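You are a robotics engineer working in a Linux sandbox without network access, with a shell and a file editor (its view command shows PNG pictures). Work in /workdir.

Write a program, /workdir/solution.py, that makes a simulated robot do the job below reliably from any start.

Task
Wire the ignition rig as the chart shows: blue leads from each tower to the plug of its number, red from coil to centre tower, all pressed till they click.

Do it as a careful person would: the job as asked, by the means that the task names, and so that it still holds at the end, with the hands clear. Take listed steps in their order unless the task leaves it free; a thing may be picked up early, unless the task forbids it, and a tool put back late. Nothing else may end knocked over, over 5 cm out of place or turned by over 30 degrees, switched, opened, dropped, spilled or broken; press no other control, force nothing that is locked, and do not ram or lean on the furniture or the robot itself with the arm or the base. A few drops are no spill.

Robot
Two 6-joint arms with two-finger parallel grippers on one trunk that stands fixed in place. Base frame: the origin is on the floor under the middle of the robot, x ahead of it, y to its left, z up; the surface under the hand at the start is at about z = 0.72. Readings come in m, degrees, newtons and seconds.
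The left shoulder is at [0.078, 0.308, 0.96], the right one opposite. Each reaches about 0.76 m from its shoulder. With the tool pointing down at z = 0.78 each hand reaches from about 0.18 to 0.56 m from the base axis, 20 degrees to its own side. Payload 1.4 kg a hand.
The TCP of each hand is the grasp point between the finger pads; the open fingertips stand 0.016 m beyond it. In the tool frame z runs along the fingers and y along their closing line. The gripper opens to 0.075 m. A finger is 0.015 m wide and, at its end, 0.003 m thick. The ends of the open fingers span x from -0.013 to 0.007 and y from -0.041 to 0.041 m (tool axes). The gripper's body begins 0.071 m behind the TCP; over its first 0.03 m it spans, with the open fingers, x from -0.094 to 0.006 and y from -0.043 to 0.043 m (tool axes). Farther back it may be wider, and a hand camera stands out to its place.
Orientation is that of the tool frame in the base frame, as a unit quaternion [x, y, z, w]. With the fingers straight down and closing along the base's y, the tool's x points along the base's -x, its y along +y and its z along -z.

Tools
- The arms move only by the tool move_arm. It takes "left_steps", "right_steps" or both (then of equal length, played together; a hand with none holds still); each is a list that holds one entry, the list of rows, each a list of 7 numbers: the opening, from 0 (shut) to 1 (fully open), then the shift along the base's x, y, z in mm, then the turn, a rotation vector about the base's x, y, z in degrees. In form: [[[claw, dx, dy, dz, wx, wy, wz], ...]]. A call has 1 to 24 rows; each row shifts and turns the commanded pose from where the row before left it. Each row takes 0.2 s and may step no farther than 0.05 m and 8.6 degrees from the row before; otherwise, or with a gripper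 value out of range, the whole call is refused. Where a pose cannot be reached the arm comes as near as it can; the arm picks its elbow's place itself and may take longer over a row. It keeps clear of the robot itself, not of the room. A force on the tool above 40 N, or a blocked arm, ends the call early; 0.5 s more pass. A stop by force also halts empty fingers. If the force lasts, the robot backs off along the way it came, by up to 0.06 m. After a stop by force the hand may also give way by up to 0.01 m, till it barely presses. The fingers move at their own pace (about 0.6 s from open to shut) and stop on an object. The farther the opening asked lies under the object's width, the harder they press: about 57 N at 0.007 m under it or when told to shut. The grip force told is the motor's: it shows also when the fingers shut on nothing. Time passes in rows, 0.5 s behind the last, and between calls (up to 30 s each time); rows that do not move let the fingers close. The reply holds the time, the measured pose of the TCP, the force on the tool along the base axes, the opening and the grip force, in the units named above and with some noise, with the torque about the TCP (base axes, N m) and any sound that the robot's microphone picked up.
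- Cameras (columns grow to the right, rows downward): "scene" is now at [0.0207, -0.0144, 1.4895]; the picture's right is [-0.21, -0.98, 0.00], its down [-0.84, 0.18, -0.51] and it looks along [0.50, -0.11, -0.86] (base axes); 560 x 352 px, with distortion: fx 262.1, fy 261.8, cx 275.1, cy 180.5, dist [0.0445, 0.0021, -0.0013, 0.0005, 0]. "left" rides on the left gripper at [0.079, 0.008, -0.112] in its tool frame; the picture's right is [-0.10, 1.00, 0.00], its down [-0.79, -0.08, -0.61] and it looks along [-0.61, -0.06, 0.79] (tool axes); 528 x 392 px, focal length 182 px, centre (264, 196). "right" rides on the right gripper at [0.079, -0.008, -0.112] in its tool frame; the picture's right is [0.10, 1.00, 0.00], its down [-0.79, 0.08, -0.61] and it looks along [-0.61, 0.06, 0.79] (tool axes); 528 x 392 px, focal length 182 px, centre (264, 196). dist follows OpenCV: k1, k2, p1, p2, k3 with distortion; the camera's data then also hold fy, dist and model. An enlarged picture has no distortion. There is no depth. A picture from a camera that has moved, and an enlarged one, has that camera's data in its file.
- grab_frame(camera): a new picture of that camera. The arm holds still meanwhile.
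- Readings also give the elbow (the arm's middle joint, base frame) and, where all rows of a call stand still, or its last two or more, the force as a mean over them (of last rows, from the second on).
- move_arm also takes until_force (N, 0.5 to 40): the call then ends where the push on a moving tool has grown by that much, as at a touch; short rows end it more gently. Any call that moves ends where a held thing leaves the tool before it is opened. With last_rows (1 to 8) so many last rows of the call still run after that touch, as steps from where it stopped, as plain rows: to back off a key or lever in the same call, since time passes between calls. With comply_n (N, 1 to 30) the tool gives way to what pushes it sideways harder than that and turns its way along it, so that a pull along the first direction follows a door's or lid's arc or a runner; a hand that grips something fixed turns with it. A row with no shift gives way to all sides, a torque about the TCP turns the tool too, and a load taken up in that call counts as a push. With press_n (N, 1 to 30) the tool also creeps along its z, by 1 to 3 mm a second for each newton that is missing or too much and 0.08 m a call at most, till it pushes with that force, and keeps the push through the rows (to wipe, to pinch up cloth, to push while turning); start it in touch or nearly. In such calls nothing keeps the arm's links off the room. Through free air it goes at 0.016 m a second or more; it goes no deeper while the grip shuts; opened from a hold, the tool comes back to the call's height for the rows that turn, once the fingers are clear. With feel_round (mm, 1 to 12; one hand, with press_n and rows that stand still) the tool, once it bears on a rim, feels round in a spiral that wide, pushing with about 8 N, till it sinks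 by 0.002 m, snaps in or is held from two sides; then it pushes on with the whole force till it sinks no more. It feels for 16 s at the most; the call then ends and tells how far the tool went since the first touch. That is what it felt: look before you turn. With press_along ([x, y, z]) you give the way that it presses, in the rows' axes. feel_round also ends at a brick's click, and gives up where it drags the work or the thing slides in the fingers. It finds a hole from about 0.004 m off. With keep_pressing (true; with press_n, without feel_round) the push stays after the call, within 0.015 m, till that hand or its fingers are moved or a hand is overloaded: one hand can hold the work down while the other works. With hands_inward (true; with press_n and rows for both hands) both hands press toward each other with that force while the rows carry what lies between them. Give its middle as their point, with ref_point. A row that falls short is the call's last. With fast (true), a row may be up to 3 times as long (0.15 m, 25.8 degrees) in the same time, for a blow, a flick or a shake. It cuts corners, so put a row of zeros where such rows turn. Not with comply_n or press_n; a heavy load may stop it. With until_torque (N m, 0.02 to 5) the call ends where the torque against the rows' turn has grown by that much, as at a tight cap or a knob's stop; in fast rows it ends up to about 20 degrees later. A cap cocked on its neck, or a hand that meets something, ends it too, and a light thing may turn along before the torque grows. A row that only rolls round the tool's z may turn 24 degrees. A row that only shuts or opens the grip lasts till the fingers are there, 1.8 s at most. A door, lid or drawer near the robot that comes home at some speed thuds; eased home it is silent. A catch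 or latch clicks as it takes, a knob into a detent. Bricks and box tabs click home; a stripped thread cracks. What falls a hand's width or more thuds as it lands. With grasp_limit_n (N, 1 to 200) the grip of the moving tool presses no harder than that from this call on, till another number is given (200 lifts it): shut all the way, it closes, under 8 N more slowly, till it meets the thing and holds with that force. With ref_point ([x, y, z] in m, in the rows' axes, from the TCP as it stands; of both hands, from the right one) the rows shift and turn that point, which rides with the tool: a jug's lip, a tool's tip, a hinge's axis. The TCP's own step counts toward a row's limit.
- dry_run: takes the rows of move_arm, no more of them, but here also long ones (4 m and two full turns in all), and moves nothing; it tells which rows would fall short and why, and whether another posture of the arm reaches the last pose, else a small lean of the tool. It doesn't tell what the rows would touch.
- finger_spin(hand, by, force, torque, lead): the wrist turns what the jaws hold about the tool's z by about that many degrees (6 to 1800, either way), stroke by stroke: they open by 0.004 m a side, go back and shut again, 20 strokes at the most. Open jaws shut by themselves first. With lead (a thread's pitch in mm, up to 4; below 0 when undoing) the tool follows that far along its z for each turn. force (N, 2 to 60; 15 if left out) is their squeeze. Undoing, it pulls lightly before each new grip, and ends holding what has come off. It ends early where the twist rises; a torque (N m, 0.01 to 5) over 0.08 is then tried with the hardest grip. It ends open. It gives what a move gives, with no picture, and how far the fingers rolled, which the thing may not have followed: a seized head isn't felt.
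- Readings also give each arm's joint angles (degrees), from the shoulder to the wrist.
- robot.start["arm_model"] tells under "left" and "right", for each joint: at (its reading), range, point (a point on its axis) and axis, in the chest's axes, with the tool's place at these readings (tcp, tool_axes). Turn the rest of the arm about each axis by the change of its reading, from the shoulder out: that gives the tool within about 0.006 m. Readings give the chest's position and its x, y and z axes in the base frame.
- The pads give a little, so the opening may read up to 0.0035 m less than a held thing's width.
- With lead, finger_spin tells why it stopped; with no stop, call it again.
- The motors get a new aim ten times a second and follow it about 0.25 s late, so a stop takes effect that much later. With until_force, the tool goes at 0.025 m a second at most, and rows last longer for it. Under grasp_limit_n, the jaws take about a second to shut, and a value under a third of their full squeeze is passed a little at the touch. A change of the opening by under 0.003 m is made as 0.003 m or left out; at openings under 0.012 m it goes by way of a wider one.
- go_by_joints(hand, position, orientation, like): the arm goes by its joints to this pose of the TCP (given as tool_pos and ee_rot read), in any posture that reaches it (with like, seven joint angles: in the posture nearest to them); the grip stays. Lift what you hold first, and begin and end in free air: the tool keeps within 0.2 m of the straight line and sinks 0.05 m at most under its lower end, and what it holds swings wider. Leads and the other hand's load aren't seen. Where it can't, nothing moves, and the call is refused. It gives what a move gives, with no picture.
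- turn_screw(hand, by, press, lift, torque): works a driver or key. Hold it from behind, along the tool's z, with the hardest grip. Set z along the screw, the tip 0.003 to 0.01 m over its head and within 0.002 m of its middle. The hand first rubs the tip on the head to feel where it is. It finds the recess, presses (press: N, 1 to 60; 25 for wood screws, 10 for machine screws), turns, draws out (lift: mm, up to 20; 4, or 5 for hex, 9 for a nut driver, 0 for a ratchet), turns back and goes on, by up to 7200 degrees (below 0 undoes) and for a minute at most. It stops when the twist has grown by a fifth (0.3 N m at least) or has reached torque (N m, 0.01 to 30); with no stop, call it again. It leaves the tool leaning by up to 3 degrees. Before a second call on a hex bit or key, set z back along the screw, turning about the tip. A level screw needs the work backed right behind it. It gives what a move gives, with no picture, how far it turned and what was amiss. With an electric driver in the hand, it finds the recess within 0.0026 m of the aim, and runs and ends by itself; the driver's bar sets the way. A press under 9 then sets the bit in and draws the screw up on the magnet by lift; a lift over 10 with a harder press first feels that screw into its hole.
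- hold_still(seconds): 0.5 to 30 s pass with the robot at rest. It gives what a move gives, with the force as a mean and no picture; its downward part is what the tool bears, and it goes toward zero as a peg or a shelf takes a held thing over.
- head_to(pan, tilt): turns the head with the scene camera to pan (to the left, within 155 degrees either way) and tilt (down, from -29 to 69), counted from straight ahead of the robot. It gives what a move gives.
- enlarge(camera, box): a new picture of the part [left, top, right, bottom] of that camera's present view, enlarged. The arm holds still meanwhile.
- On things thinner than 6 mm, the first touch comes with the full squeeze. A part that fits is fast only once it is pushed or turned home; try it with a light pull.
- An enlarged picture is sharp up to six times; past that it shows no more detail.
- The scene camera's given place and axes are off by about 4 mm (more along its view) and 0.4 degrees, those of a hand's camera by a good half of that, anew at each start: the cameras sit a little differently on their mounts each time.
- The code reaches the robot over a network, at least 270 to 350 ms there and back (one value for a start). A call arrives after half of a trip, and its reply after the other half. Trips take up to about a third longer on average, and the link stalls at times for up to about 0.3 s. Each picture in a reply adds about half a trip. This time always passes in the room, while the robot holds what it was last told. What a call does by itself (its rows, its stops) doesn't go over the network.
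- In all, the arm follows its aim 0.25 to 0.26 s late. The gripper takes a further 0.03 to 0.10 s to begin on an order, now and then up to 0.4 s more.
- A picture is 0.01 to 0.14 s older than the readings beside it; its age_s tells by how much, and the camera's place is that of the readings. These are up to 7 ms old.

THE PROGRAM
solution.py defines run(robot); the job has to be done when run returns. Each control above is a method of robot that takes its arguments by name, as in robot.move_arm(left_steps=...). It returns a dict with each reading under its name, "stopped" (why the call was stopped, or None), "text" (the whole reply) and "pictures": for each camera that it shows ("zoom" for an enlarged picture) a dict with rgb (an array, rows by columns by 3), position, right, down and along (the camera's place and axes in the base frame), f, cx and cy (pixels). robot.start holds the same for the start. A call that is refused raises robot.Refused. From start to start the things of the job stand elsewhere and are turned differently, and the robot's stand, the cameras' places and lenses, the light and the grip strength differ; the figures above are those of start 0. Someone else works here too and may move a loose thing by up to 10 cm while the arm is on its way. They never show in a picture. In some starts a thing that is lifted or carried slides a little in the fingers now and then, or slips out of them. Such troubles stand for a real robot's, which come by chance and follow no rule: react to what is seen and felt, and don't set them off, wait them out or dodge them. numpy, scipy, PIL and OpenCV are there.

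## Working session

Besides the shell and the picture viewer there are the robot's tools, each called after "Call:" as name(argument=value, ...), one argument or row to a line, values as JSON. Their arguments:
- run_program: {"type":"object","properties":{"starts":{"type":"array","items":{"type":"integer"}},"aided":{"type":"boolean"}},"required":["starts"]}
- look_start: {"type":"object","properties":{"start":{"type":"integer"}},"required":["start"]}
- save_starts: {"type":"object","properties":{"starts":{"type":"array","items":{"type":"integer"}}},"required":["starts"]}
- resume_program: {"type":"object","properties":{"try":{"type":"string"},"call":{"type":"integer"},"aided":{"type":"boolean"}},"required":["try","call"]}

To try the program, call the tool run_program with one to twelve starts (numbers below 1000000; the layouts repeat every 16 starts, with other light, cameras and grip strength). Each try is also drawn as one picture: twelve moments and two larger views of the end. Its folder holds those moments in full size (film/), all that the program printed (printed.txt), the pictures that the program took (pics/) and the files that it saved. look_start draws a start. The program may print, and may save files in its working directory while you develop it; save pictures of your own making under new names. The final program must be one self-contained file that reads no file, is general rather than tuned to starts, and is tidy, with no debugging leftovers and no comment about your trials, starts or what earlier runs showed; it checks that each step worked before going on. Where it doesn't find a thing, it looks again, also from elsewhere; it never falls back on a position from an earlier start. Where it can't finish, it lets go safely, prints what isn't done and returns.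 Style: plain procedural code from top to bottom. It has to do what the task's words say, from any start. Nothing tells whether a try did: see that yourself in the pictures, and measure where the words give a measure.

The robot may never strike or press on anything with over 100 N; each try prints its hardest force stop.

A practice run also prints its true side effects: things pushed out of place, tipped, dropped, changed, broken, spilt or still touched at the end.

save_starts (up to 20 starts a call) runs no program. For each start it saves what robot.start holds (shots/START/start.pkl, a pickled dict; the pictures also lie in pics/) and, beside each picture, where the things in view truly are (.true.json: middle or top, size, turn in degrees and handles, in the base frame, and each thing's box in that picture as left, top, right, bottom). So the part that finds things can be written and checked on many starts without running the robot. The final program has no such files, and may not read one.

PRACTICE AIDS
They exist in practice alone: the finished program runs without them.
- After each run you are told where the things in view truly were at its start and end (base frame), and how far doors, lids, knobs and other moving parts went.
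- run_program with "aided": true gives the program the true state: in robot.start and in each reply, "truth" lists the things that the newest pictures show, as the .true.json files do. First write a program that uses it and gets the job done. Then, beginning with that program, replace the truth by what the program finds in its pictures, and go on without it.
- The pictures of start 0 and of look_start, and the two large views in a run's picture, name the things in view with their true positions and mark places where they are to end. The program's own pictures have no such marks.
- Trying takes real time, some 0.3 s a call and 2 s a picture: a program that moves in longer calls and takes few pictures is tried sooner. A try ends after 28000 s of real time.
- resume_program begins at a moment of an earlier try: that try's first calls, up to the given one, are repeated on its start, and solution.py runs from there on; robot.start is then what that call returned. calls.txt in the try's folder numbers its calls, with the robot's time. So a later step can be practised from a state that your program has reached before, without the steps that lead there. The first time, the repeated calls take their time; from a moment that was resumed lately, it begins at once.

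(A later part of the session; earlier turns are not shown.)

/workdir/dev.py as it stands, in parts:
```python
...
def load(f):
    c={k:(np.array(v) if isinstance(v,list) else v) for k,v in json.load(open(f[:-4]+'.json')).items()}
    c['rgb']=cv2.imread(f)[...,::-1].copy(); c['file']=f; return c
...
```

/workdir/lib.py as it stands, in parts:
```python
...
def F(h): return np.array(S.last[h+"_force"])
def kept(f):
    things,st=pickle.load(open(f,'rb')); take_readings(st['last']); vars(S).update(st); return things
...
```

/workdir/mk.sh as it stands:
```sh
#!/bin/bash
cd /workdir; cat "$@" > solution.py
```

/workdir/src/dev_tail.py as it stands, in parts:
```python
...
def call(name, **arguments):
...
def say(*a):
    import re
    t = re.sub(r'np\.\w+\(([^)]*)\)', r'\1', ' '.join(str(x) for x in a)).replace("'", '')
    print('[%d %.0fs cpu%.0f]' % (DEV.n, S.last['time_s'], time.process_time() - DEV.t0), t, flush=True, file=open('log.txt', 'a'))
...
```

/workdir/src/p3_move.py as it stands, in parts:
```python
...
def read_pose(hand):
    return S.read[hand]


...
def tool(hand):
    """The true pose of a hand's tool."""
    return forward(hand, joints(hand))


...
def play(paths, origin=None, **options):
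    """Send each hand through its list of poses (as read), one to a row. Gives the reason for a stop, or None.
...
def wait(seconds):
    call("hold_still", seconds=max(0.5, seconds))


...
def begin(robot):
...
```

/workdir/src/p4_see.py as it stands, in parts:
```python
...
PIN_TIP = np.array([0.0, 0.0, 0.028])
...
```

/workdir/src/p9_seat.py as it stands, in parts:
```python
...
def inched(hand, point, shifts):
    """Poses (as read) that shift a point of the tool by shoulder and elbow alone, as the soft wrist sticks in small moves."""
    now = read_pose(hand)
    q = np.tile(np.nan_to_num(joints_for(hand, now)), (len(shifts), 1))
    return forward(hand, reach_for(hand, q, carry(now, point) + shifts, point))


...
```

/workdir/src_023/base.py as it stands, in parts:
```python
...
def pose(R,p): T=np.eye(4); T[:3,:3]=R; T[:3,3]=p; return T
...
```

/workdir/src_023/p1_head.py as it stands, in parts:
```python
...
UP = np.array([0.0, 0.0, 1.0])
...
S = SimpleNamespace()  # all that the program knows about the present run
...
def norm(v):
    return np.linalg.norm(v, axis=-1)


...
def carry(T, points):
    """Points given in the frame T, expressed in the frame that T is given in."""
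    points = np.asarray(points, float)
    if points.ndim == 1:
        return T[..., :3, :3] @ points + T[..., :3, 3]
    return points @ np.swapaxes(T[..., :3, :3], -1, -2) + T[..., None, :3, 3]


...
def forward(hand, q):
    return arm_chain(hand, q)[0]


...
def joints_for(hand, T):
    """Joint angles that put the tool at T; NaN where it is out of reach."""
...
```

```bash
cd /workdir; cat t44.py; cat lib.py; sed -n 1,140p src/p2_cam.py
```

```text
from lib import *
r,s=sys.argv[1:3]; prev=None
fs=sorted(glob.glob(f'runs/{r}_start{s}/keep_*_pin.pkl'))
for f in fs:
    n=int(f.split('keep_')[1][:4])
    if not int(sys.argv[3])<=n<=int(sys.argv[4]): continue
    v,B,hole=kept(f); h=v.camera
    q=joints_for(h,read_pose(h))
    if prev and prev[0]==n-2: print(n,'cmd',np.degrees(prev[2])[:3].round(2),'got',np.degrees(q-prev[1]).round(2),F(h).round(), np.array(S.last[h+'_torque']).round(2))
    else: print()
    point=carry(S.held[h],PIN_TIP); offset=carry(tool(h),point)-hole
    way=camera_now(h)[:3,3]-carry(tool(h),point); way/=way[2]; miss=norm(offset-offset[2]*way)
    height = max(offset[2] - 0.004, 0.002) if miss < 0.003 or offset[2] > 0.009 else max(offset[2], 0.004)
    sh=height * UP + min(height, 0.008) * (way - UP) - offset
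    prev=(n,q,joints_for(h,inched(h,point,sh[None])[0])-q)
import pickle,glob,json,sys,time,os
for _f in sorted(glob.glob('/workdir/src/p[1-9]_*.py')): exec(compile(open(_f).read(),_f,'exec'))
np.set_printoptions(precision=4,suppress=True,linewidth=200)
def state(path):
    d,more=pickle.load(open(glob.glob('/workdir/runs/'+path+'*.pkl')[0],'rb')); take_readings(d['last']); vars(S).update(d); return more
def pic(f,cam):
    f=glob.glob('/workdir/runs/'+f+'*.png')[0]
    c=json.load(open(f[:-4]+'.json')); c['rgb']=cv2.imread(f)[...,::-1].copy(); return make_view(cam,c)
def draw_boot(view,T,k=2,half=0.04,size=400,im=None):
    pts,nr,sh=boot_outline(unit(T[:3,3]-view.T[:3,3])@T[:3,:3])
    c=project(view,T[:3,3]); k=size/(2*half*view.f/depth(view,T[:3,3]))
    M=np.array([[k,0,size/2-k*c[0]],[0,k,size/2-k*c[1]]])
    im=cv2.warpAffine(view.rgb,M,(size,size),flags=cv2.INTER_CUBIC)
    im=(255*(im/255.)**0.7).astype(np.uint8)
    for p,cl in zip(project(view,carry(T,pts[sh])),OUTLINE_COLOUR[sh]):
        u=M@np.r_[p,1]; cv2.circle(im,(int(u[0]*8),int(u[1]*8)),9,[(0,255,0),(255,0,255),(255,255,0)][cl],-1,cv2.LINE_AA,3)
    return im
def sheet(ims,cols,out='/workdir/v/a.png',labels=None):
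    h=max(i.shape[0] for i in ims); w=max(i.shape[1] for i in ims); rows=-(-len(ims)//cols)
    M=np.zeros((rows*h,cols*w,3),np.uint8)
    for n,i in enumerate(ims):
        i=i.copy()
        if labels: cv2.putText(i,str(labels[n]),(3,14),0,0.45,(255,255,0),1,cv2.LINE_AA)
        M[n//cols*h:n//cols*h+i.shape[0],n%cols*w:n%cols*w+i.shape[1]]=i
    cv2.imwrite(out,M[...,::-1])
PAL=[(255,255,0),(0,255,0),(255,0,255),(0,255,255),(255,128,0),(255,255,255),(128,255,128),(255,128,128),(0,0,0)]
def draw_lines(view,lines):
    im=view.rgb.copy()
    for n,l in enumerate(lines):
        u=project(view,l); cv2.polylines(im,[(u*8).astype(np.int32)],False,PAL[n%9],1,cv2.LINE_AA,3)
        for e in (0,-1): cv2.circle(im,tuple(u[e].astype(int)),3,PAL[n%9],1)
        cv2.putText(im,'%d'%(len(l)*6-6),tuple(u[len(u)//2].astype(int)+3),0,0.4,PAL[n%9],1,cv2.LINE_AA)
    return im
def F(h): return np.array(S.last[h+"_force"])
def kept(f):
    things,st=pickle.load(open(f,'rb')); take_readings(st['last']); vars(S).update(st); return things
def keep(*a): pass
def say(*a): print(*a)

# ---------------------------------------------------------------- cameras and calibration
# The calibration holds the rig's place (x, y, z, yaw), the scene camera's mounting error, and for
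# each arm its joints' offsets, how they give under load, and its camera's mounting error.

SCENE_PART = slice(4, 10)
OFFSETS = {"left": slice(10, 16), "right": slice(28, 34)}
GIVE = {"left": slice(16, 22), "right": slice(34, 40)}
MOUNT_PART = {"left": slice(22, 28), "right": slice(40, 46)}
USUAL_GIVE = np.array([0.0, 0.0012, 0.001, 0.006, 0.009, 0.005])
CALIBRATION_SPREAD = np.r_[0.05, 0.05, 0.002, 0.1, 0.004, 0.004, 0.006, [0.006] * 3,
                           np.tile(np.r_[[0.011] * 3, [0.03] * 3, 0.4 * USUAL_GIVE + 1e-5, [0.0025] * 3, [0.004] * 3], 2)]
SCENE_PLAY = np.r_[[0.0002] * 3, [0.0003] * 3]
JOINT_PLAY = np.array([0.003, 0.002, 0.002, 0.0026, 0.0026, 0.003])
MOUNT = {hand: frame([-0.6094, -0.06 * s, 0.7906], np.array([-0.098 * s, 0.9952, 0.0]), [0.0795, 0.0078 * s, -0.1116])
         for hand, s in SIDE.items()}


def rig_pose(calibration=None):
    c = S.calibration if calibration is None else calibration
    return pose(turn(2, c[3]), c[:3])


def to_rig(points):
    T = rig_pose()
    return (points - T[:3, 3]) @ T[:3, :3]


def socket_place(name):
    return carry(rig_pose(), SOCKETS[name])


def mount(hand, calibration=None):
    c = S.calibration if calibration is None else calibration
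    return MOUNT[hand] @ nudge(c[MOUNT_PART[hand]])


def joint_error(hand, load, calibration):
    return calibration[OFFSETS[hand]] + (USUAL_GIVE + calibration[GIVE[hand]]) * load


def camera_pose(view, calibration, play=np.zeros(6)):
    if view.camera == "scene":
        return view.told @ nudge(calibration[SCENE_PART] + play)
    q = view.joints + joint_error(view.camera, view.load, calibration) + play
    return forward(view.camera, q) @ mount(view.camera, calibration)


def make_view(camera, picture):
    """A picture with its camera's data; view.T is the calibrated pose of the camera."""
    told = frame(picture["along"], np.asarray(picture["right"], float), picture["position"])
    view = SimpleNamespace(camera=camera, rgb=np.asarray(picture["rgb"]), told=told, f=picture["f"],
                           centre=np.array([picture["cx"], picture["cy"]], float))
    view.size = np.array(view.rgb.shape[1::-1])
    view.slack = 0.0012 if camera == "scene" else 0.003
    if camera != "scene":
        view.joints = joints_for(camera, told @ inverse(MOUNT[camera]))
        view.load = gravity_load(camera, view.joints)
    view.T = camera_pose(view, S.calibration)
    return view


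def project(view, points, T=None):
    T = view.T if T is None else T
    local = (np.asarray(points, float) - T[:3, 3]) @ T[:3, :3]
    return view.centre + view.f * local[..., :2] / np.maximum(local[..., 2:], 1e-3)


def depth(view, points):
    return (points - view.T[:3, 3]) @ view.T[:3, 2]


def rays(view, pixels):
    flat = (np.asarray(pixels, float) - view.centre) / view.f
    return unit(np.concatenate([flat, np.ones(flat.shape[:-1] + (1,))], -1) @ view.T[:3, :3].T)


def at_height(view, pixels, z):
    d = rays(view, pixels)
    return view.T[:3, 3] + d * (z - view.T[2, 3]) / np.minimum(d[..., 2:], -1e-3)


def inside(view, pixels, border=0):
    return ((pixels >= border) & (pixels <= view.size - 1 - border)).all(-1)


def sample(image, pixels, outside=0.0):
    """Bilinear samples of a float32 image at an array of pixel positions."""
    flat = np.asarray(pixels, np.float32).reshape(-1, 2)
    count = len(flat)
    flat = np.vstack([flat, np.zeros((1024 - count % 1024, 2), np.float32)]).reshape(-1, 1024, 2)
    got = cv2.remap(image, flat, None, cv2.INTER_LINEAR, borderValue=(outside,) * 4)
    return got.reshape((-1,) + image.shape[2:])[:count].reshape(np.shape(pixels)[:-1] + image.shape[2:])


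def camera_now(camera):
    if camera == "scene":
        return S.scene.told @ nudge(S.calibration[SCENE_PART])
    return tool(camera) @ mount(camera)


def look(camera, points, margin, most=6.0):
    """An enlarged picture that holds the points with a margin around them."""
    whole = S.scene if camera == "scene" else S.hand_view
    points = np.reshape(points, (-1, 3))
    T = camera_now(camera)
    pixels = np.clip(project(whole, points, T), 0, whole.size)
    pad = margin * whole.f / np.maximum((points - T[:3, 3]) @ T[:3, 2], 0.05)[:, None]
    low, high = (pixels - pad).min(0), (pixels + pad).max(0)
    size = whole.size * np.clip(((high - low) / whole.size).max(), 1 / most, 1.0)
    corner = np.clip((low + high - size) / 2, 0, whole.size - size)
    box = [int(round(v)) for v in np.r_[corner, corner + size]]
    view = make_view(camera, call("enlarge", camera=camera, box=box)["pictures"]["zoom"])
    view.scale = view.f / max(depth(view, points).mean(), 0.05)  # pixels to the metre
    if camera != "scene":  # the camera's place is newer than the arm's last reading
        S.read[camera] = view.told @ inverse(MOUNT[camera])
    return view


def in_sight(camera, point):
    """Whether a camera has the point in its picture, with no part of the robot in the way."""
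    whole, T = S.scene if camera == "scene" else S.hand_view, camera_now(camera)
    eye = T[:3, 3] + 0.04 * unit(point - T[:3, 3])
    clear = all(sight_gap(eye, point, *arm_balls(hand, joints(hand), opening(hand))) > 0 for hand in SIDE)
    return clear and dot(point - eye, T[:3, 2]) > 0 and inside(whole, project(whole, point, T), 12)


def dark_holes(view):
    """Dark ellipses in a picture, as rows of x, y and longer diameter in pixels."""
    grey = cv2.GaussianBlur(view.rgb.max(2).astype(np.float32), (0, 0), 0.6)
    groups = []
    for level in (28, 36, 46, 58, 72, 88, 105, 125, 150, 175):
        contours, tree = cv2.findContours((grey < level).astype(np.uint8), cv2.RETR_CCOMP, cv2.CHAIN_APPROX_NONE)
        for k, contour in enumerate(contours):
            if tree[0, k, 3] >= 0 or not 8 <= len(contour) <= 330:
                continue
            (x, y), (a, b), _ = cv2.fitEllipse(contour)
            if not (min(a, b) >= max(3, 0.3 * max(a, b)) and 0.9 < cv2.contourArea(contour) / (np.pi * a * b / 4) < 1.1):
                continue
            same = [g for g in groups if abs(g[0][0] - x) + abs(g[0][1] - y) < 0.3 * g[0][2] + 1]
```

```bash
cd /workdir; cat > t47.py <<'E'
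from lib import *
r,s=sys.argv[1:3]; prev=None
fs=sorted(glob.glob(f'runs/{r}_start{s}/keep_*_pin.pkl'))
for f in fs:
    n=int(f.split('keep_')[1][:4])
    if not int(sys.argv[3])<=n<=int(sys.argv[4]): continue
    v,B,hole=kept(f); h=v.camera
    q=joints_for(h,read_pose(h)); qr=joints_for(h,pose(Rotation.from_quat(S.last[h+"_ee_rot"]).as_matrix(), S.last[h+"_tool_pos"]))
    point=carry(S.held[h],PIN_TIP); tip=carry(tool(h),point); offset=tip-hole
    if prev and prev[0]==n-2: print(n,'cmd',np.degrees(prev[2])[:3].round(2),'got',np.degrees(q-prev[1]).round(2),'creep',np.degrees(q-qr)[:3].round(2),'dtip',((tip-prev[3])*1000).round(1),'dhole',((hole-prev[4])*1000).round(1),F(h).round())
    else: print(n)
    miss=norm(offset[:2])
    sh=max(offset[2] - 0.009, 0.003 if miss < 0.004 else 0.006) * UP - offset
    prev=(n,q,joints_for(h,inched(h,point,sh[None])[0])-q,tip,hole)
E
python3 t47.py 026 2 796 826;  python3 t47.py 026 2 858 870; python3 t47.py 026 0 153 187
```

```text
796
798 cmd [ 0.21  1.33 -0.22] got [ 0.37  1.48 -0.33 -0.3   0.14  0.39] creep [-0.12  0.16 -0.33] dtip [-1.2  2.5 -9.4] dhole [0.1 0.3 0.4] [-8. -2.  1.]
800 cmd [-0.1   1.45 -0.43] got [-0.1   1.2  -0.12 -0.12  0.01 -0.01] creep [-0.15  0.08 -0.28] dtip [-1.7 -1.3 -8.4] dhole [ 0.2 -0.8  0.3] [-8. -1.  2.]
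802 cmd [-0.1   1.45 -0.76] got [-0.07  1.65 -1.3  -0.06  0.04 -0.  ] creep [-0.14  0.07 -0.14] dtip [ 3.8  0.2 -6.6] dhole [-0.4 -1.   0.3] [-7. -2.  2.]
804 cmd [-0.13 -0.37  0.75] got [-0.18 -0.27  0.74 -0.29 -0.01 -0.03] creep [-0.24  0.02 -0.07] dtip [-2.2 -2.1 -1.3] dhole [ 0.3 -1.2  0.2] [8. 2. 3.]
806 cmd [-0.1  -0.31  0.32] got [ 0.02 -0.15  0.29 -0.34  0.    0.01] creep [-0.18  0.1  -0.18] dtip [ 0.1  0.3 -0. ] dhole [ 0.2  0.3 -0.1] [8. 3. 2.]
808 cmd [-0.1  -0.28  0.29] got [-0.06 -0.09  0.09 -0.06 -0.05 -0.01] creep [-0.11  0.14 -0.27] dtip [ 0.1 -0.4  0.3] dhole [ 0.1 -0.2  0.4] [8. 3. 0.]
810 cmd [-0.08 -0.29  0.28] got [-0.18 -0.16  0.2   0.35  0.   -0.  ] creep [-0.15  0.08 -0.18] dtip [-2.6 -2.7 -0.5] dhole [-0.1  0.   0.6] [ 8.  2. -1.]
812 cmd [ 0.19 -0.11 -0.26] got [ 0.1   0.03 -0.64  0.7  -0.    0.03] creep [-0.17  0.04 -0.21] dtip [0.8 1.5 2.9] dhole [ 0.1  1.3 -0.8] [-2. -1. -2.]
814 cmd [ 0.18  0.49 -0.42] got [ 0.16  0.13 -0.39  0.06  0.02  0.02] creep [-0.13  0.04 -0.16] dtip [1.7 1.9 1. ] dhole [-0.5  0.9 -0.2] [-7. -2. -0.]
816 cmd [ 0.13  0.4  -0.01] got [ 0.22  0.05  0.42 -0.06  0.02  0.14] creep [-0.14  0.04 -0.  ] dtip [-3.   0.9 -2.3] dhole [-0.3  0.7 -0.5] [ 0. -0.  4.]
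818 cmd [ 0.03  0.41 -0.42] got [ 0.04  0.63 -0.54  0.08  0.03 -0.07] creep [-0.16  0.17 -0.37] dtip [ 0.3 -1.2 -3.8] dhole [ 0.1 -0.5  0.3] [-9. -3.  2.]
820 cmd [ 0.11 -0.36 -0.06] got [ 0.07 -0.12 -0.06  0.01 -0.04  0.01] creep [-0.14  0.09 -0.21] dtip [0.2 0.3 0.7] dhole [0.  0.4 0.7] [-3. -1. -1.]
822 cmd [ 0.13 -0.38 -0.03] got [ 0.26 -0.16  0.02 -0.09  0.06  0.04] creep [-0.11  0.05 -0.17] dtip [-0.2  1.   0.2] dhole [0.3 0.2 0.5] [ 9.  2. -1.]
824 cmd [ 0.02 -0.38 -0.08] got [-0.16 -0.35 -0.15  0.05 -0.03 -0.06] creep [-0.16  0.01 -0.15] dtip [ 2.  -0.7  3.3] dhole [ 0.4 -1.1  0.1] [ 1.  2. -3.]
826 cmd [ 0.02 -0.01  0.01] got [ 0.11  0.66 -0.41 -0.01  0.03  0.02] creep [-0.18  0.08 -0.17] dtip [ 0.5  0.9 -3.1] dhole [-0.8  0.4 -0.9] [-2. -1.  2.]
858
860 cmd [ 0.28  1.3  -0.18] got [ 0.42  1.01 -0.01 -0.24 -0.08  0.05] creep [-0.14  0.04 -0.09] dtip [-2.2  3.1 -7.5] dhole [-0.6  1.5 -0.3] [-9. -3.  0.]
862 cmd [ 0.04  1.48 -0.49] got [-0.    1.28 -0.11 -0.08 -0.02 -0.05] creep [-0.11  0.23 -0.4 ] dtip [-2.3 -0.6 -9. ] dhole [-0.1 -0.5  0.9] [-5. -2.  2.]
864 cmd [-0.03  1.77 -0.99] got [-0.03  1.99 -1.57 -0.05 -0.15 -0.03] creep [-0.1   0.05 -0.13] dtip [ 4.2  1.3 -8.1] dhole [-0.3 -0.7  0.4] [-9. -2.  1.]
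866 cmd [-0.14 -0.26  0.7 ] got [-0.14 -0.08  0.54  0.   -0.    0.05] creep [-0.13  0.08 -0.22] dtip [-2.8 -1.8 -1.7] dhole [ 0.3 -0.9  0.3] [4. 2. 1.]
868 cmd [-0.13 -0.21  0.16] got [-0.13  0.   -0.02  0.03  0.   -0.03] creep [-0.09  0.06 -0.19] dtip [ 0.2 -1.   0.1] dhole [ 0.4 -0.8 -0.1] [2. 1. 1.]
870 cmd [-0.11 -0.17  0.11] got [-0.09  0.46 -0.13  0.19 -0.03  0.03] creep [-0.12  0.07 -0.24] dtip [-1.3 -0.9 -2.9] dhole [-0.4 -0.2 -1.4] [-8. -1.  9.]
153
155 cmd [ 0.46  1.61 -1.23] got [ 0.44  2.82 -3.8   1.42 -0.24  0.  ] creep [-0.03  0.16 -0.3 ] dtip [-2.  -5.6 -8.2] dhole [-0.1 -1.1  0.6] [-9. 11. -1.]
157 cmd [ 0.03  1.17 -0.51] got [-0.02  0.62  0.67 -0.59 -0.07 -0.25] creep [-0.03 -0.15  0.51] dtip [-0.9  1.4 -9.5] dhole [-0.6  1.2  0.4] [-9.  8. -0.]
159 cmd [ 0.03  0.32 -0.15] got [ 0.03  0.26  0.71  0.25 -0.01  0.  ] creep [-0.04 -0.25  0.62] dtip [-3.5  3.  -7.1] dhole [-0.6  0.1  2. ] [10. -9.  2.]
161 cmd [ 0.03 -0.51 -0.73] got [ 0.07  0.25 -1.55  0.21  0.02  0.03] creep [-0.05 -0.35  0.85] dtip [ 2.9 -3.9  6.3] dhole [ 1.1 -0.9 -0.3] [ 2. -1. -3.]
163 cmd [-0.05  0.1  -0.19] got [ 0.04  0.13  0.28 -0.34  0.01 -0.02] creep [-0.04 -0.42  0.92] dtip [-0.2 -0.2 -2.5] dhole [-0.4  0.1 -1.7] [-10.  10.  -0.]
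166
168 cmd [-0.02  0.09 -0.24] got [ 0.05  0.65 -0.67 -0.51  0.01 -0.02] creep [-0.08 -0.16  0.47] dtip [ 2.1 -2.7 -1.9] dhole [-1.3  0.6 -2.2] [-9. 10.  0.]
171
173 cmd [ 0.05 -1.4   1.79] got [-0.04 -1.29  1.54  0.01 -0.01  0.01] creep [-0.06 -0.16  0.42] dtip [-2.1  2.6  4. ] dhole [ 0.6  0.1 -0.3] [ 12. -11.  -1.]
175 cmd [ 0.04  0.44 -0.11] got [ 0.04 -0.28  1.04 -0.59 -0.01  0.  ] creep [-0.06 -0.22  0.56] dtip [-1.   0.4 -2.3] dhole [-0.3 -0.2 -1.2] [-3.  3. -2.]
177 cmd [ 0.03  0.46 -0.34] got [ 0.04  0.15 -0.3  -0.1   0.02  0.  ] creep [-0.04 -0.4   1.16] dtip [ 0.8 -1.1  0.5] dhole [-0.6 -0.   0.3] [ 1. -1.  1.]
179 cmd [0.05 0.13 0.26] got [ 0.07  0.53 -0.84 -0.26 -0.01 -0.01] creep [-0.06 -0.44  0.97] dtip [ 1.7 -2.8 -0.2] dhole [-0.1 -0.2 -1.7] [-8. 11. -1.]
181 cmd [-0.   -0.76  1.51] got [ 0.01 -0.87  2.98 -0.04 -0.03  0.02] creep [-0.   -0.48  0.91] dtip [-7.7  6.9 -8.7] dhole [-0.9  0.8  3.3] [11. -9. -1.]
183 cmd [-0.05 -0.52 -0.85] got [-0.02  0.54 -4.33  1.47  0.   -0.02] creep [-0.07 -0.06  0.18] dtip [ 7.5 -7.  18.1] dhole [ 1.3 -1.  -3.7] [-10.  10.  -2.]
185 cmd [-0.05  0.38  0.82] got [-0.08  0.12  1.44 -0.53 -0.03  0.01] creep [ 0.01 -0.27  0.59] dtip [-2.1  3.1 -9. ] dhole [-0.3  1.5  0.6] [-7.  7. -1.]
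187 cmd [-0.06  0.32  0.22] got [-0.02  0.38  0.04  0.04 -0.01 -0.  ] creep [-0.04 -0.21  0.45] dtip [-0.5  1.2 -4.1] dhole [ 0.5 -0.2 -0.1] [-8.  7.  0.]
```

```bash
cd /workdir
cat > src/e16.py <<'E'
def run(robot):
    begin(robot)
    L = []
    hand = 'right'
    def q_now(): return joints_for(hand, read_pose(hand))
    def go(qs, prev):
        play({hand: forward(hand, np.array(qs))}, forward(hand, prev)); return np.array(qs[-1])
    def note(tag, qc):
        L.append((tag, S.last['time_s'], qc.copy(), q_now(), F(hand), np.array(S.last[hand + '_torque']), np.array(S.last[hand + '_joint angles'])))
    for q0 in (np.radians([-15, 25, 75, 55, 80, 10]), np.radians([-35, 50, 32, 55, 70, 10])):
        T = forward(hand, q0); say('T', T[:3, 3])
        r = call('go_by_joints', hand=hand, position=T[:3, 3].tolist(), orientation=Rotation.from_matrix(T[:3, :3]).as_quat().tolist())
        say(r['text'][:600])
        qc = q0.copy(); note('start', qc)
        for _ in range(3): wait(0.5); note('wait', qc)
        for j, step in ((0, 0.15), (1, 0.15), (2, 0.2), (3, 0.5), (4, 0.5)):
            for sign in [1] * 6 + [-1] * 12 + [1] * 6:
                qc = go([qc + np.radians(step) * sign * np.eye(6)[j]], qc); note('j%d' % j, qc)
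            wait(2); note('wait', qc)
        for k in range(6):
            d = np.radians([1, 1.5, 1.5, 0, 0, 0]); e = np.radians(S.random.normal(0, 0.15, 6) * [1, 1, 1, 0, 0, 0])
            t = qc + e
            qc = go([t - d / 2, t - d, t - d, t - 0.75 * d, t - 0.5 * d, t - 0.25 * d, t], qc); note('stroke', qc)
            wait(1); note('wait', qc)
    pickle.dump(L, open('L.pkl', 'wb'))
E
./mk.sh src/p[1-9]_*.py src/dev_tail.py src/e16.py; python3 -c "
from lib import *
for q0 in (np.radians([-15, 25, 75, 55, 80, 10]), np.radians([-35, 50, 32, 55, 70, 10])): print(forward('right',q0))"
```

```text
[[-0.8302  0.3332  0.447   0.4982]
 [ 0.3995  0.9148  0.06   -0.3797]
 [-0.3889  0.2284 -0.8925  0.9832]
 [ 0.      0.      0.      1.    ]]
[[-0.5296  0.4467  0.7211  0.5719]
 [ 0.57    0.817  -0.0874 -0.5802]
 [-0.6282  0.3648 -0.6872  1.0272]
 [ 0.      0.      0.      1.    ]]
```

Call:
run_program(
  starts=[1,2],
)

```text
start 1: the program ran to its end; ended at 347 s after 282 calls; force stops 0; side effects: none; picture: runs/027_start1/film.png
truly, at the start (base frame, m): blue ignition lead middle [0.426, 0.066, 0.738]; black boot middle [0.273, 0.055, 0.746], turned -90.0 degrees; black boot middle [0.579, 0.055, 0.746], turned 90.0 degrees; blue ignition lead middle [0.515, 0.145, 0.74]; black boot middle [0.364, 0.112, 0.728], turned -160.0 degrees; black boot middle [0.633, 0.112, 0.728], turned 65.0 degrees; blue ignition lead middle [0.483, 0.061, 0.731]; black boot middle [0.387, 0.044, 0.729], turned -121.0 degrees; black boot middle [0.53, 0.014, 0.73], turned 45.0 degrees; blue ignition lead middle [0.496, -0.284, 0.725]; black boot middle [0.353, -0.352, 0.728], turned 9.0 degrees; black boot middle [0.601, -0.253, 0.728], turned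 -84.0 degrees; blue ignition lead middle [0.427, -0.456, 0.734]; black boot middle [0.309, -0.43, 0.728], turned -61.0 degrees; blue ignition lead middle [0.395, -0.35, 0.729]; black boot middle [0.253, -0.434, 0.728], turned -49.0 degrees
truly, at the end (base frame, m): blue ignition lead middle [0.426, 0.066, 0.738]; black boot middle [0.273, 0.055, 0.746], turned -90.0 degrees; black boot middle [0.579, 0.055, 0.746], turned 90.0 degrees; blue ignition lead middle [0.515, 0.145, 0.74]; black boot middle [0.364, 0.112, 0.728], turned -160.0 degrees; black boot middle [0.633, 0.112, 0.728], turned 65.0 degrees; blue ignition lead middle [0.483, 0.061, 0.731]; black boot middle [0.387, 0.044, 0.729], turned -121.0 degrees; black boot middle [0.53, 0.014, 0.73], turned 45.0 degrees; blue ignition lead middle [0.496, -0.284, 0.725]; black boot middle [0.353, -0.352, 0.728], turned 9.0 degrees; black boot middle [0.601, -0.253, 0.728], turned -84.0 degrees; blue ignition lead middle [0.427, -0.456, 0.734]; black boot middle [0.309, -0.43, 0.728], turned -61.0 degrees; black boot middle [0.503, -0.376, 0.727], turned -62.0 degrees; blue ignition lead middle [0.395, -0.35, 0.729]

start 2: the program ran to its end; ended at 353 s after 282 calls; force stops 0; side effects: none; picture: runs/027_start2/film.png
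truly, at the start (base frame, m): blue ignition lead middle [0.44, 0.124, 0.744]; black boot middle [0.4, 0.114, 0.728], turned -177.0 degrees; black boot middle [0.554, 0.135, 0.728], turned -127.0 degrees; blue ignition lead middle [0.586, 0.158, 0.744]; black boot middle [0.423, 0.156, 0.74], turned -79.0 degrees; black boot middle [0.714, 0.188, 0.729], turned 78.0 degrees; blue ignition lead middle [0.505, 0.244, 0.726]; black boot middle [0.399, 0.197, 0.728], turned 132.0 degrees; black boot middle [0.65, 0.249, 0.728], turned -87.0 degrees; blue ignition lead middle [0.497, -0.323, 0.74]; black boot middle [0.402, -0.3, 0.728], turned 23.0 degrees; blue ignition lead middle [0.399, -0.328, 0.74]; black boot middle [0.342, -0.38, 0.728], turned 135.0 degrees; black boot middle [0.536, -0.32, 0.728], turned 149.0 degrees; blue ignition lead middle [0.391, -0.339, 0.727]; black boot middle [0.273, -0.384, 0.738], turned 112.0 degrees
truly, at the end (base frame, m): blue ignition lead middle [0.44, 0.124, 0.744]; black boot middle [0.4, 0.114, 0.728], turned -177.0 degrees; black boot middle [0.554, 0.135, 0.728], turned -127.0 degrees; blue ignition lead middle [0.586, 0.158, 0.744]; black boot middle [0.423, 0.156, 0.74], turned -79.0 degrees; black boot middle [0.714, 0.188, 0.729], turned 78.0 degrees; blue ignition lead middle [0.505, 0.244, 0.726]; black boot middle [0.399, 0.197, 0.728], turned 132.0 degrees; black boot middle [0.65, 0.249, 0.728], turned -87.0 degrees; blue ignition lead middle [0.497, -0.323, 0.74]; black boot middle [0.402, -0.3, 0.728], turned 23.0 degrees; black boot middle [0.553, -0.288, 0.727], turned -62.0 degrees; blue ignition lead middle [0.399, -0.328, 0.74]; black boot middle [0.342, -0.38, 0.728], turned 135.0 degrees; black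 boot middle [0.536, -0.32, 0.728], turned 149.0 degrees; blue ignition lead middle [0.391, -0.339, 0.727]
```

```bash
cd /workdir; head -c 1500 runs/027_start1/log.txt; cat > t48.py <<'E'
from lib import *
import matplotlib; 
E
python3 -c "import matplotlib" ; cat > t48.py <<'E'
from lib import *
L=pickle.load(open(f'runs/027_start{sys.argv[1]}/L.pkl','rb'))
a,b=map(int,sys.argv[2:4])
for i,(tag,t,qc,q,f,tq,ja) in enumerate(L):
    if a<=i<b and tag not in ('j3x',):
        e=np.degrees(qc-q)
        print(tag, ' '.join('%6.2f'%x for x in e), '|', ' '.join('%5.1f'%x for x in (forward('right',q)[:3,3]-forward('right',qc)[:3,3])*1000))
E
python3 t48.py 1 0 141
```

```text
[0 0s cpu0] T [ 0.4982 -0.3797  0.9832]
[1 1s cpu0] time_s: 1.2
left_tool_pos: [0.2953, 0.4035, 0.9915]
left_ee_rot: [-0.005, 1.0, 0.002, -0.004]
left_force: [0.2, 0.1, 0.2]
left_torque: [0.0, 0.02, -0.03]
left_opening: 0.0751
left_grasp_force: 0.0
left_joint angles: [-20.3, 6.0, 0.0, 95.7, 78.6, 90.3, -19.7]
left_elbow: [0.1049, 0.3161, 1.2229]
right_tool_pos: [0.4909, -0.3822, 0.9816]
right_ee_rot: [0.188, 0.958, 0.063, 0.207]
right_force: [-6.2, 1.6, -2.8]
right_torque: [-0.05, 0.16, 0.06]
right_opening: 0.0751
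right_grasp_force: 0.0
right_joint angles: [-15.0, 24.8, 0.0, 75.1, 56.5, 81.3, 9.0]
right_elbow: [0.1862, -0.3341, 1.2001]
chest po
[141 171s cpu0] T [ 0.5719 -0.5802  1.0272]
[142 172s cpu0] time_s: 172.5
left_tool_pos: [0.2954, 0.4034, 0.9916]
left_ee_rot: [-0.005, 1.0, 0.002, -0.004]
left_force: [0.7, -0.6, -0.3]
left_torque: [0.03, -0.01, -0.04]
left_opening: 0.0751
left_grasp_force: 0.1
left_joint angles: [-20.2, 6.0, 0.0, 95.7, 78.6, 90.3, -19.6]
left_elbow: [0.1049, 0.3161, 1.2229]
right_tool_pos: [0.569, -0.5823, 1.0266]
right_ee_rot: [0.293, 0.873, 0.067, 0.384]
right_force: [-9.3, 6.4, -4.0]
right_torque: [-0.07, 0.09, -0.03]
right_opening: 0.0751
right_grasp_force: 0.1
right_joint angles: [-34.9, 49.7, 0.0, 32.2, 55.4, 71.5, 9.5]
right_elbow: [0.242, -0.4271, 1.1311]
che
start  -0.05   0.18  -0.08  -1.55  -1.38   0.95 |  -7.3  -2.5  -1.6
wait  -0.01   0.14   0.05  -0.79  -0.73   0.37 |  -3.4  -1.5  -0.0
wait  -0.02   0.12   0.07  -0.79  -0.74   0.35 |  -3.3  -1.4  -0.0
wait  -0.03   0.10   0.13  -0.82  -0.74   0.35 |  -3.2  -1.4   0.1
j0   0.05   0.13   0.04  -0.65  -0.63   0.35 |  -2.9  -1.7   0.1
j0   0.06   0.11   0.10  -0.70  -0.67   0.36 |  -2.9  -2.0   0.2
j0   0.04   0.14   0.08  -0.69  -0.71   0.32 |  -2.9  -1.9   0.3
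j0   0.10   0.06   0.18  -0.70  -0.61   0.32 |  -2.6  -2.2   0.3
j0   0.01   0.10   0.08  -0.61  -0.66   0.32 |  -2.5  -1.6   0.1
j0  -0.03   0.27  -0.23  -0.34  -0.71   0.24 |  -2.6  -1.4  -0.0
j0  -0.12   0.22  -0.19  -0.33  -0.69   0.30 |  -2.3  -0.7  -0.2
j0  -0.07   0.17  -0.16  -0.33  -0.66   0.26 |  -2.2  -1.0  -0.4
j0  -0.06  -0.02   0.31  -0.53  -0.59   0.40 |  -1.2  -1.2   0.6
j0   0.01   0.19   0.00  -0.31  -0.54   0.34 |  -1.6  -1.5   0.7
j0  -0.01  -0.06   0.35  -0.42  -0.62   0.38 |  -0.7  -1.8   0.6
j0  -0.14  -0.01   0.36  -0.37  -0.64   0.28 |  -0.3  -0.9   1.1
j0  -0.11   0.02   0.12  -0.41  -0.59   0.35 |  -1.4  -0.7  -0.0
j0  -0.16   0.03   0.11  -0.42  -0.58   0.33 |  -1.4  -0.3  -0.0
j0  -0.16   0.06   0.03  -0.37  -0.54   0.33 |  -1.5  -0.1  -0.1
j0  -0.22  -0.04   0.20  -0.44  -0.63   0.34 |  -1.1  -0.1  -0.1
j0  -0.17  -0.06   0.31  -0.45  -0.57   0.40 |  -0.7  -0.4   0.4
j0  -0.13  -0.07   0.22  -0.48  -0.55   0.36 |  -1.2  -0.5  -0.2
j0  -0.05   0.16  -0.55  -0.16  -0.47   0.30 |  -2.9  -0.4  -2.3
j0  -0.09   0.00  -0.35  -0.17  -0.53   0.23 |  -2.2  -0.4  -2.4
j0   0.00   0.02  -0.38  -0.16  -0.53   0.29 |  -2.4  -1.1  -2.4
j0  -0.04   0.21  -0.63   0.04  -0.58   0.21 |  -2.5  -0.9  -2.2
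j0  -0.04  -0.03  -0.15  -0.32  -0.59   0.33 |  -2.1  -1.1  -1.8
j0  -0.03  -0.01  -0.22  -0.26  -0.49   0.40 |  -2.1  -1.0  -1.9
wait   0.02  -0.05  -0.10  -0.34  -0.36   0.41 |  -2.0  -1.0  -1.6
j1   0.03   0.20  -0.27  -0.16  -0.49   0.33 |  -2.1  -1.4  -0.5
j1  -0.06   0.06   0.31  -0.33  -0.50   0.35 |  -0.4  -1.1   1.4
j1  -0.00   0.02   0.24  -0.19  -0.50   0.30 |  -0.2  -1.6   0.9
j1  -0.06   0.22  -0.11  -0.25  -0.54   0.31 |  -1.7  -0.9   0.4
j1  -0.10   0.20  -0.10  -0.09  -0.55   0.27 |  -1.0  -0.8   0.5
j1  -0.03   0.27  -0.03  -0.20  -0.42   0.32 |  -1.2  -0.9   1.4
j1   0.03   0.05   0.03  -0.31  -0.40   0.38 |  -1.5  -1.3  -0.1
j1  -0.03   0.02  -0.10  -0.18  -0.42   0.32 |  -1.3  -0.9  -0.9
j1   0.01   0.01  -0.17  -0.11  -0.53   0.23 |  -1.4  -1.4  -1.3
j1  -0.04  -0.18  -0.08  -0.18  -0.53   0.32 |  -1.2  -1.1  -2.3
j1  -0.06  -0.23  -0.14  -0.08  -0.53   0.27 |  -1.0  -1.1  -2.9
j1   0.01  -0.60   0.58  -0.36  -0.49   0.32 |   0.6  -2.0  -2.0
j1  -0.06  -0.32   0.09  -0.18  -0.52   0.23 |  -0.5  -1.1  -2.4
j1   0.01  -0.38   0.16  -0.24  -0.49   0.29 |  -0.5  -1.6  -2.5
j1   0.05  -0.38  -0.00  -0.08  -0.49   0.18 |  -0.5  -1.8  -3.2
j1  -0.01  -0.34   0.00  -0.06  -0.46   0.33 |  -0.4  -1.4  -2.8
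j1  -0.02  -0.38   0.20  -0.24  -0.57   0.33 |  -0.4  -1.7  -2.4
j1  -0.00  -0.26   0.08  -0.14  -0.44   0.27 |  -0.4  -1.4  -2.0
j1  -0.03  -0.10   0.06  -0.13  -0.45   0.25 |  -0.5  -1.2  -0.9
j1   0.03   0.00  -0.05  -0.10  -0.46   0.21 |  -0.9  -1.5  -0.6
j1   0.06   0.25  -0.27   0.03  -0.44   0.23 |  -1.3  -1.6   0.1
j1   0.04   0.29  -0.20  -0.07  -0.46   0.25 |  -1.5  -1.5   0.7
j1   0.05   0.39  -0.57  -0.11  -0.36   0.28 |  -3.0  -0.9  -0.6
j1  -0.00   0.01   0.31  -0.22  -0.49   0.23 |  -0.0  -1.6   1.2
wait  -0.06   0.01   0.28  -0.18  -0.51   0.18 |   0.1  -1.2   1.1
j2   0.03   0.03   0.28  -0.24  -0.48   0.28 |  -0.3  -1.8   1.2
j2  -0.03   0.10  -0.44  -0.22  -0.56   0.25 |  -2.9  -0.9  -2.2
j2  -0.04   0.17  -0.30  -0.12  -0.56   0.22 |  -1.9  -1.0  -0.8
j2  -0.02   0.10   0.15  -0.17  -0.43   0.18 |  -0.4  -1.2   1.1
j2   0.07   0.09   0.16  -0.23  -0.41   0.31 |  -0.7  -1.8   1.0
j2   0.11   0.18  -0.15  -0.04  -0.42   0.26 |  -1.2  -2.0   0.2
j2   0.00   0.08  -0.07  -0.09  -0.44   0.26 |  -0.9  -1.3  -0.2
j2   0.09  -0.02   0.46  -0.14  -0.49   0.28 |   0.7  -2.6   1.8
j2   0.04   0.01  -0.17  -0.22  -0.42   0.28 |  -1.8  -1.3  -1.3
j2  -0.03   0.06  -0.19  -0.08  -0.41   0.28 |  -1.3  -0.9  -0.9
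j2  -0.03   0.06  -0.45  -0.12  -0.43   0.18 |  -2.4  -0.6  -2.4
j2   0.07   0.01  -0.31  -0.08  -0.39   0.23 |  -1.8  -1.4  -2.0
j2  -0.03   0.03  -0.29  -0.05  -0.50   0.22 |  -1.5  -1.0  -1.8
j2   0.00  -0.02  -0.30  -0.10  -0.48   0.25 |  -1.8  -1.2  -2.2
j2   0.01  -0.01  -0.11  -0.02  -0.44   0.29 |  -0.8  -1.4  -1.0
j2   0.04  -0.02   0.03  -0.13  -0.45   0.19 |  -0.7  -1.6  -0.4
j2   0.04  -0.01   0.09  -0.05  -0.27   0.32 |  -0.1  -1.3   0.2
j2   0.01   0.00  -0.05  -0.11  -0.28   0.30 |  -0.8  -0.9  -0.6
j2   0.03   0.01   0.15  -0.12  -0.41   0.24 |  -0.2  -1.6   0.5
j2   0.01   0.02  -0.10  -0.15  -0.33   0.26 |  -1.2  -0.9  -0.8
j2   0.04  -0.05   0.14  -0.24  -0.32   0.30 |  -0.7  -1.3  -0.1
j2   0.09  -0.05   0.07  -0.22  -0.33   0.28 |  -1.0  -1.7  -0.5
j2   0.04   0.00   0.17  -0.17  -0.35   0.24 |  -0.3  -1.5   0.5
j2   0.08   0.10  -0.27  -0.11  -0.38   0.23 |  -1.8  -1.5  -1.1
wait   0.09   0.12  -0.31  -0.10  -0.37   0.24 |  -1.9  -1.5  -1.1
j3   0.03   0.03  -0.04   0.38  -0.37   0.26 |   1.0  -1.8   0.1
j3   0.00   0.02   0.32   0.39  -0.38   0.27 |   2.4  -2.0   2.0
j3   0.01   0.04   0.07   0.41  -0.43   0.25 |   1.6  -1.9   0.8
j3  -0.02   0.04   0.01   0.64  -0.34   0.24 |   2.4  -1.7   0.7
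j3   0.01  -0.00  -0.04   0.86  -0.37   0.21 |   3.0  -2.1   0.3
j3   0.01   0.04  -0.40   0.86  -0.39   0.32 |   1.6  -1.9  -1.3
j3  -0.01   0.14  -0.57   0.44  -0.43   0.18 |  -0.7  -1.1  -1.9
j3   0.06  -0.05   0.09  -0.31  -0.39   0.23 |  -1.2  -1.5  -0.4
j3  -0.01  -0.06   0.15  -0.74  -0.39   0.26 |  -2.6  -0.5  -0.6
j3   0.05   0.09  -0.30  -0.47  -0.35   0.25 |  -3.3  -0.7  -1.7
j3  -0.02   0.04  -0.46  -0.40  -0.34   0.24 |  -3.5  -0.1  -2.8
j3   0.11   0.05  -0.22  -0.57  -0.27   0.28 |  -3.4  -1.0  -1.6
j3   0.12   0.00   0.06  -0.85  -0.25   0.24 |  -3.5  -0.9  -0.7
j3   0.02   0.08  -0.18  -0.58  -0.33   0.32 |  -3.2  -0.5  -1.3
j3  -0.00  -0.07  -0.06  -0.68  -0.33   0.24 |  -3.1  -0.3  -1.9
j3   0.09  -0.06   0.16  -0.95  -0.27   0.25 |  -3.4  -0.8  -0.9
j3   0.04   0.06   0.02  -0.83  -0.39   0.15 |  -3.5  -0.7  -0.7
j3   0.09   0.01  -0.05  -0.64  -0.29   0.34 |  -3.0  -1.0  -1.2
j3   0.15   0.02  -0.18  -0.02  -0.29   0.28 |  -1.2  -2.0  -1.1
j3   0.19   0.03   0.18   0.47  -0.26   0.26 |   2.0  -3.1   1.6
j3   0.06   0.00   0.33   0.50  -0.30   0.31 |   2.8  -2.4   2.2
j3   0.09   0.00  -0.10   0.73  -0.26   0.18 |   2.2  -2.2   0.1
j3   0.06  -0.03   0.14   0.66  -0.28   0.21 |   2.8  -2.2   1.1
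j3   0.07   0.03   0.10   0.80  -0.29   0.26 |   3.2  -2.5   1.4
wait   0.03  -0.06   0.06   0.68  -0.34   0.16 |   2.7  -2.1   0.4
j4   0.02  -0.36   0.66   0.15   0.17   0.27 |   3.1  -0.7   1.2
j4  -0.10  -0.18   0.28   0.13   0.39   0.27 |   1.9   1.2   0.4
j4   0.13  -0.19   0.18   0.10   0.93   0.27 |   1.3   1.2   0.1
j4   0.02  -0.29   0.30  -0.13   0.57   0.28 |   0.9   1.1  -0.4
j4   0.17  -0.29   0.14  -0.10   0.88   0.36 |   0.3   0.9  -1.1
j4   0.05  -0.30   0.20  -0.11   0.61   0.18 |   0.6   1.1  -1.0
j4   0.02  -0.11  -0.07   0.22   0.13   0.22 |   0.6  -0.1  -0.9
j4   0.10  -0.13   0.02   0.15  -0.25   0.15 |   0.4  -1.7  -0.8
j4  -0.03  -0.15   0.07   0.13  -0.78   0.14 |   0.4  -2.2  -1.0
j4   0.02  -0.14   0.09   0.07  -0.67   0.18 |   0.3  -2.4  -0.9
j4  -0.02  -0.22   0.21   0.02  -0.58   0.24 |   0.6  -1.9  -0.8
j4  -0.04  -0.11  -0.02   0.12  -0.72   0.26 |   0.1  -2.1  -1.2
j4  -0.06  -0.10   0.14   0.07  -0.90   0.15 |   0.4  -2.4  -0.5
j4  -0.08  -0.16   0.21   0.03  -0.79   0.24 |   0.6  -2.1  -0.5
j4  -0.08  -0.23   0.36  -0.06  -0.71   0.22 |   0.9  -1.9  -0.3
j4  -0.03  -0.09   0.07   0.09  -0.85   0.17 |   0.3  -2.5  -0.7
j4  -0.06  -0.08   0.03   0.11  -0.76   0.23 |   0.3  -2.0  -0.9
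j4  -0.07  -0.10  -0.04   0.09  -1.07   0.08 |  -0.1  -2.6  -1.6
j4  -0.08  -0.07  -0.09   0.11  -0.57   0.07 |  -0.0  -1.1  -1.3
j4  -0.03  -0.15   0.05   0.04  -0.05   0.11 |   0.4  -0.1  -0.8
j4  -0.06  -0.24   0.26  -0.09   0.35   0.22 |   0.9   1.1  -0.2
j4  -0.03  -0.07   0.01   0.13   0.62   0.17 |   0.8   1.7  -0.0
j4  -0.08  -0.00  -0.03   0.09   0.51   0.17 |   0.5   1.8   0.2
j4   0.05  -0.23   0.31  -0.15   0.81   0.24 |   0.9   1.5   0.3
wait   0.07  -0.23   0.32  -0.16   0.82   0.26 |   0.9   1.4   0.3
stroke   0.09   0.14   0.19  -0.19   0.46   0.21 |  -0.1   0.5   2.1
wait   0.01   0.02   0.17  -0.15   0.32   0.17 |   0.1   0.7   1.1
stroke   0.03   0.02   0.47   0.08   0.31   0.16 |   2.1   0.0   2.9
wait   0.07  -0.11   0.63  -0.10   0.43   0.21 |   2.0   0.0   2.7
stroke   0.10   0.26   0.02   0.03   0.27   0.13 |   0.0  -0.1   2.2
wait   0.15   0.14   0.14  -0.10   0.40   0.16 |   0.0  -0.1   1.9
stroke   0.20   0.16   0.08  -0.03   0.28   0.19 |  -0.1  -0.9   1.7
wait   0.18   0.15   0.08  -0.01   0.27   0.17 |   0.0  -0.8   1.6
stroke   0.05   0.04   0.27  -0.04   0.19   0.03 |   0.8  -0.1   1.8
wait   0.04   0.07   0.16   0.03   0.21   0.13 |   0.7  -0.0   1.5
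stroke   0.17   0.09   0.32   0.02   0.29   0.12 |   1.0  -0.9   2.6
wait   0.22  -0.08   0.38  -0.03   0.42   0.18 |   1.1  -1.0   1.7Traceback (most recent call last):
  File "<string>", line 1, in <module>
    import matplotlib
ModuleNotFoundError: No module named 'matplotlib'
```

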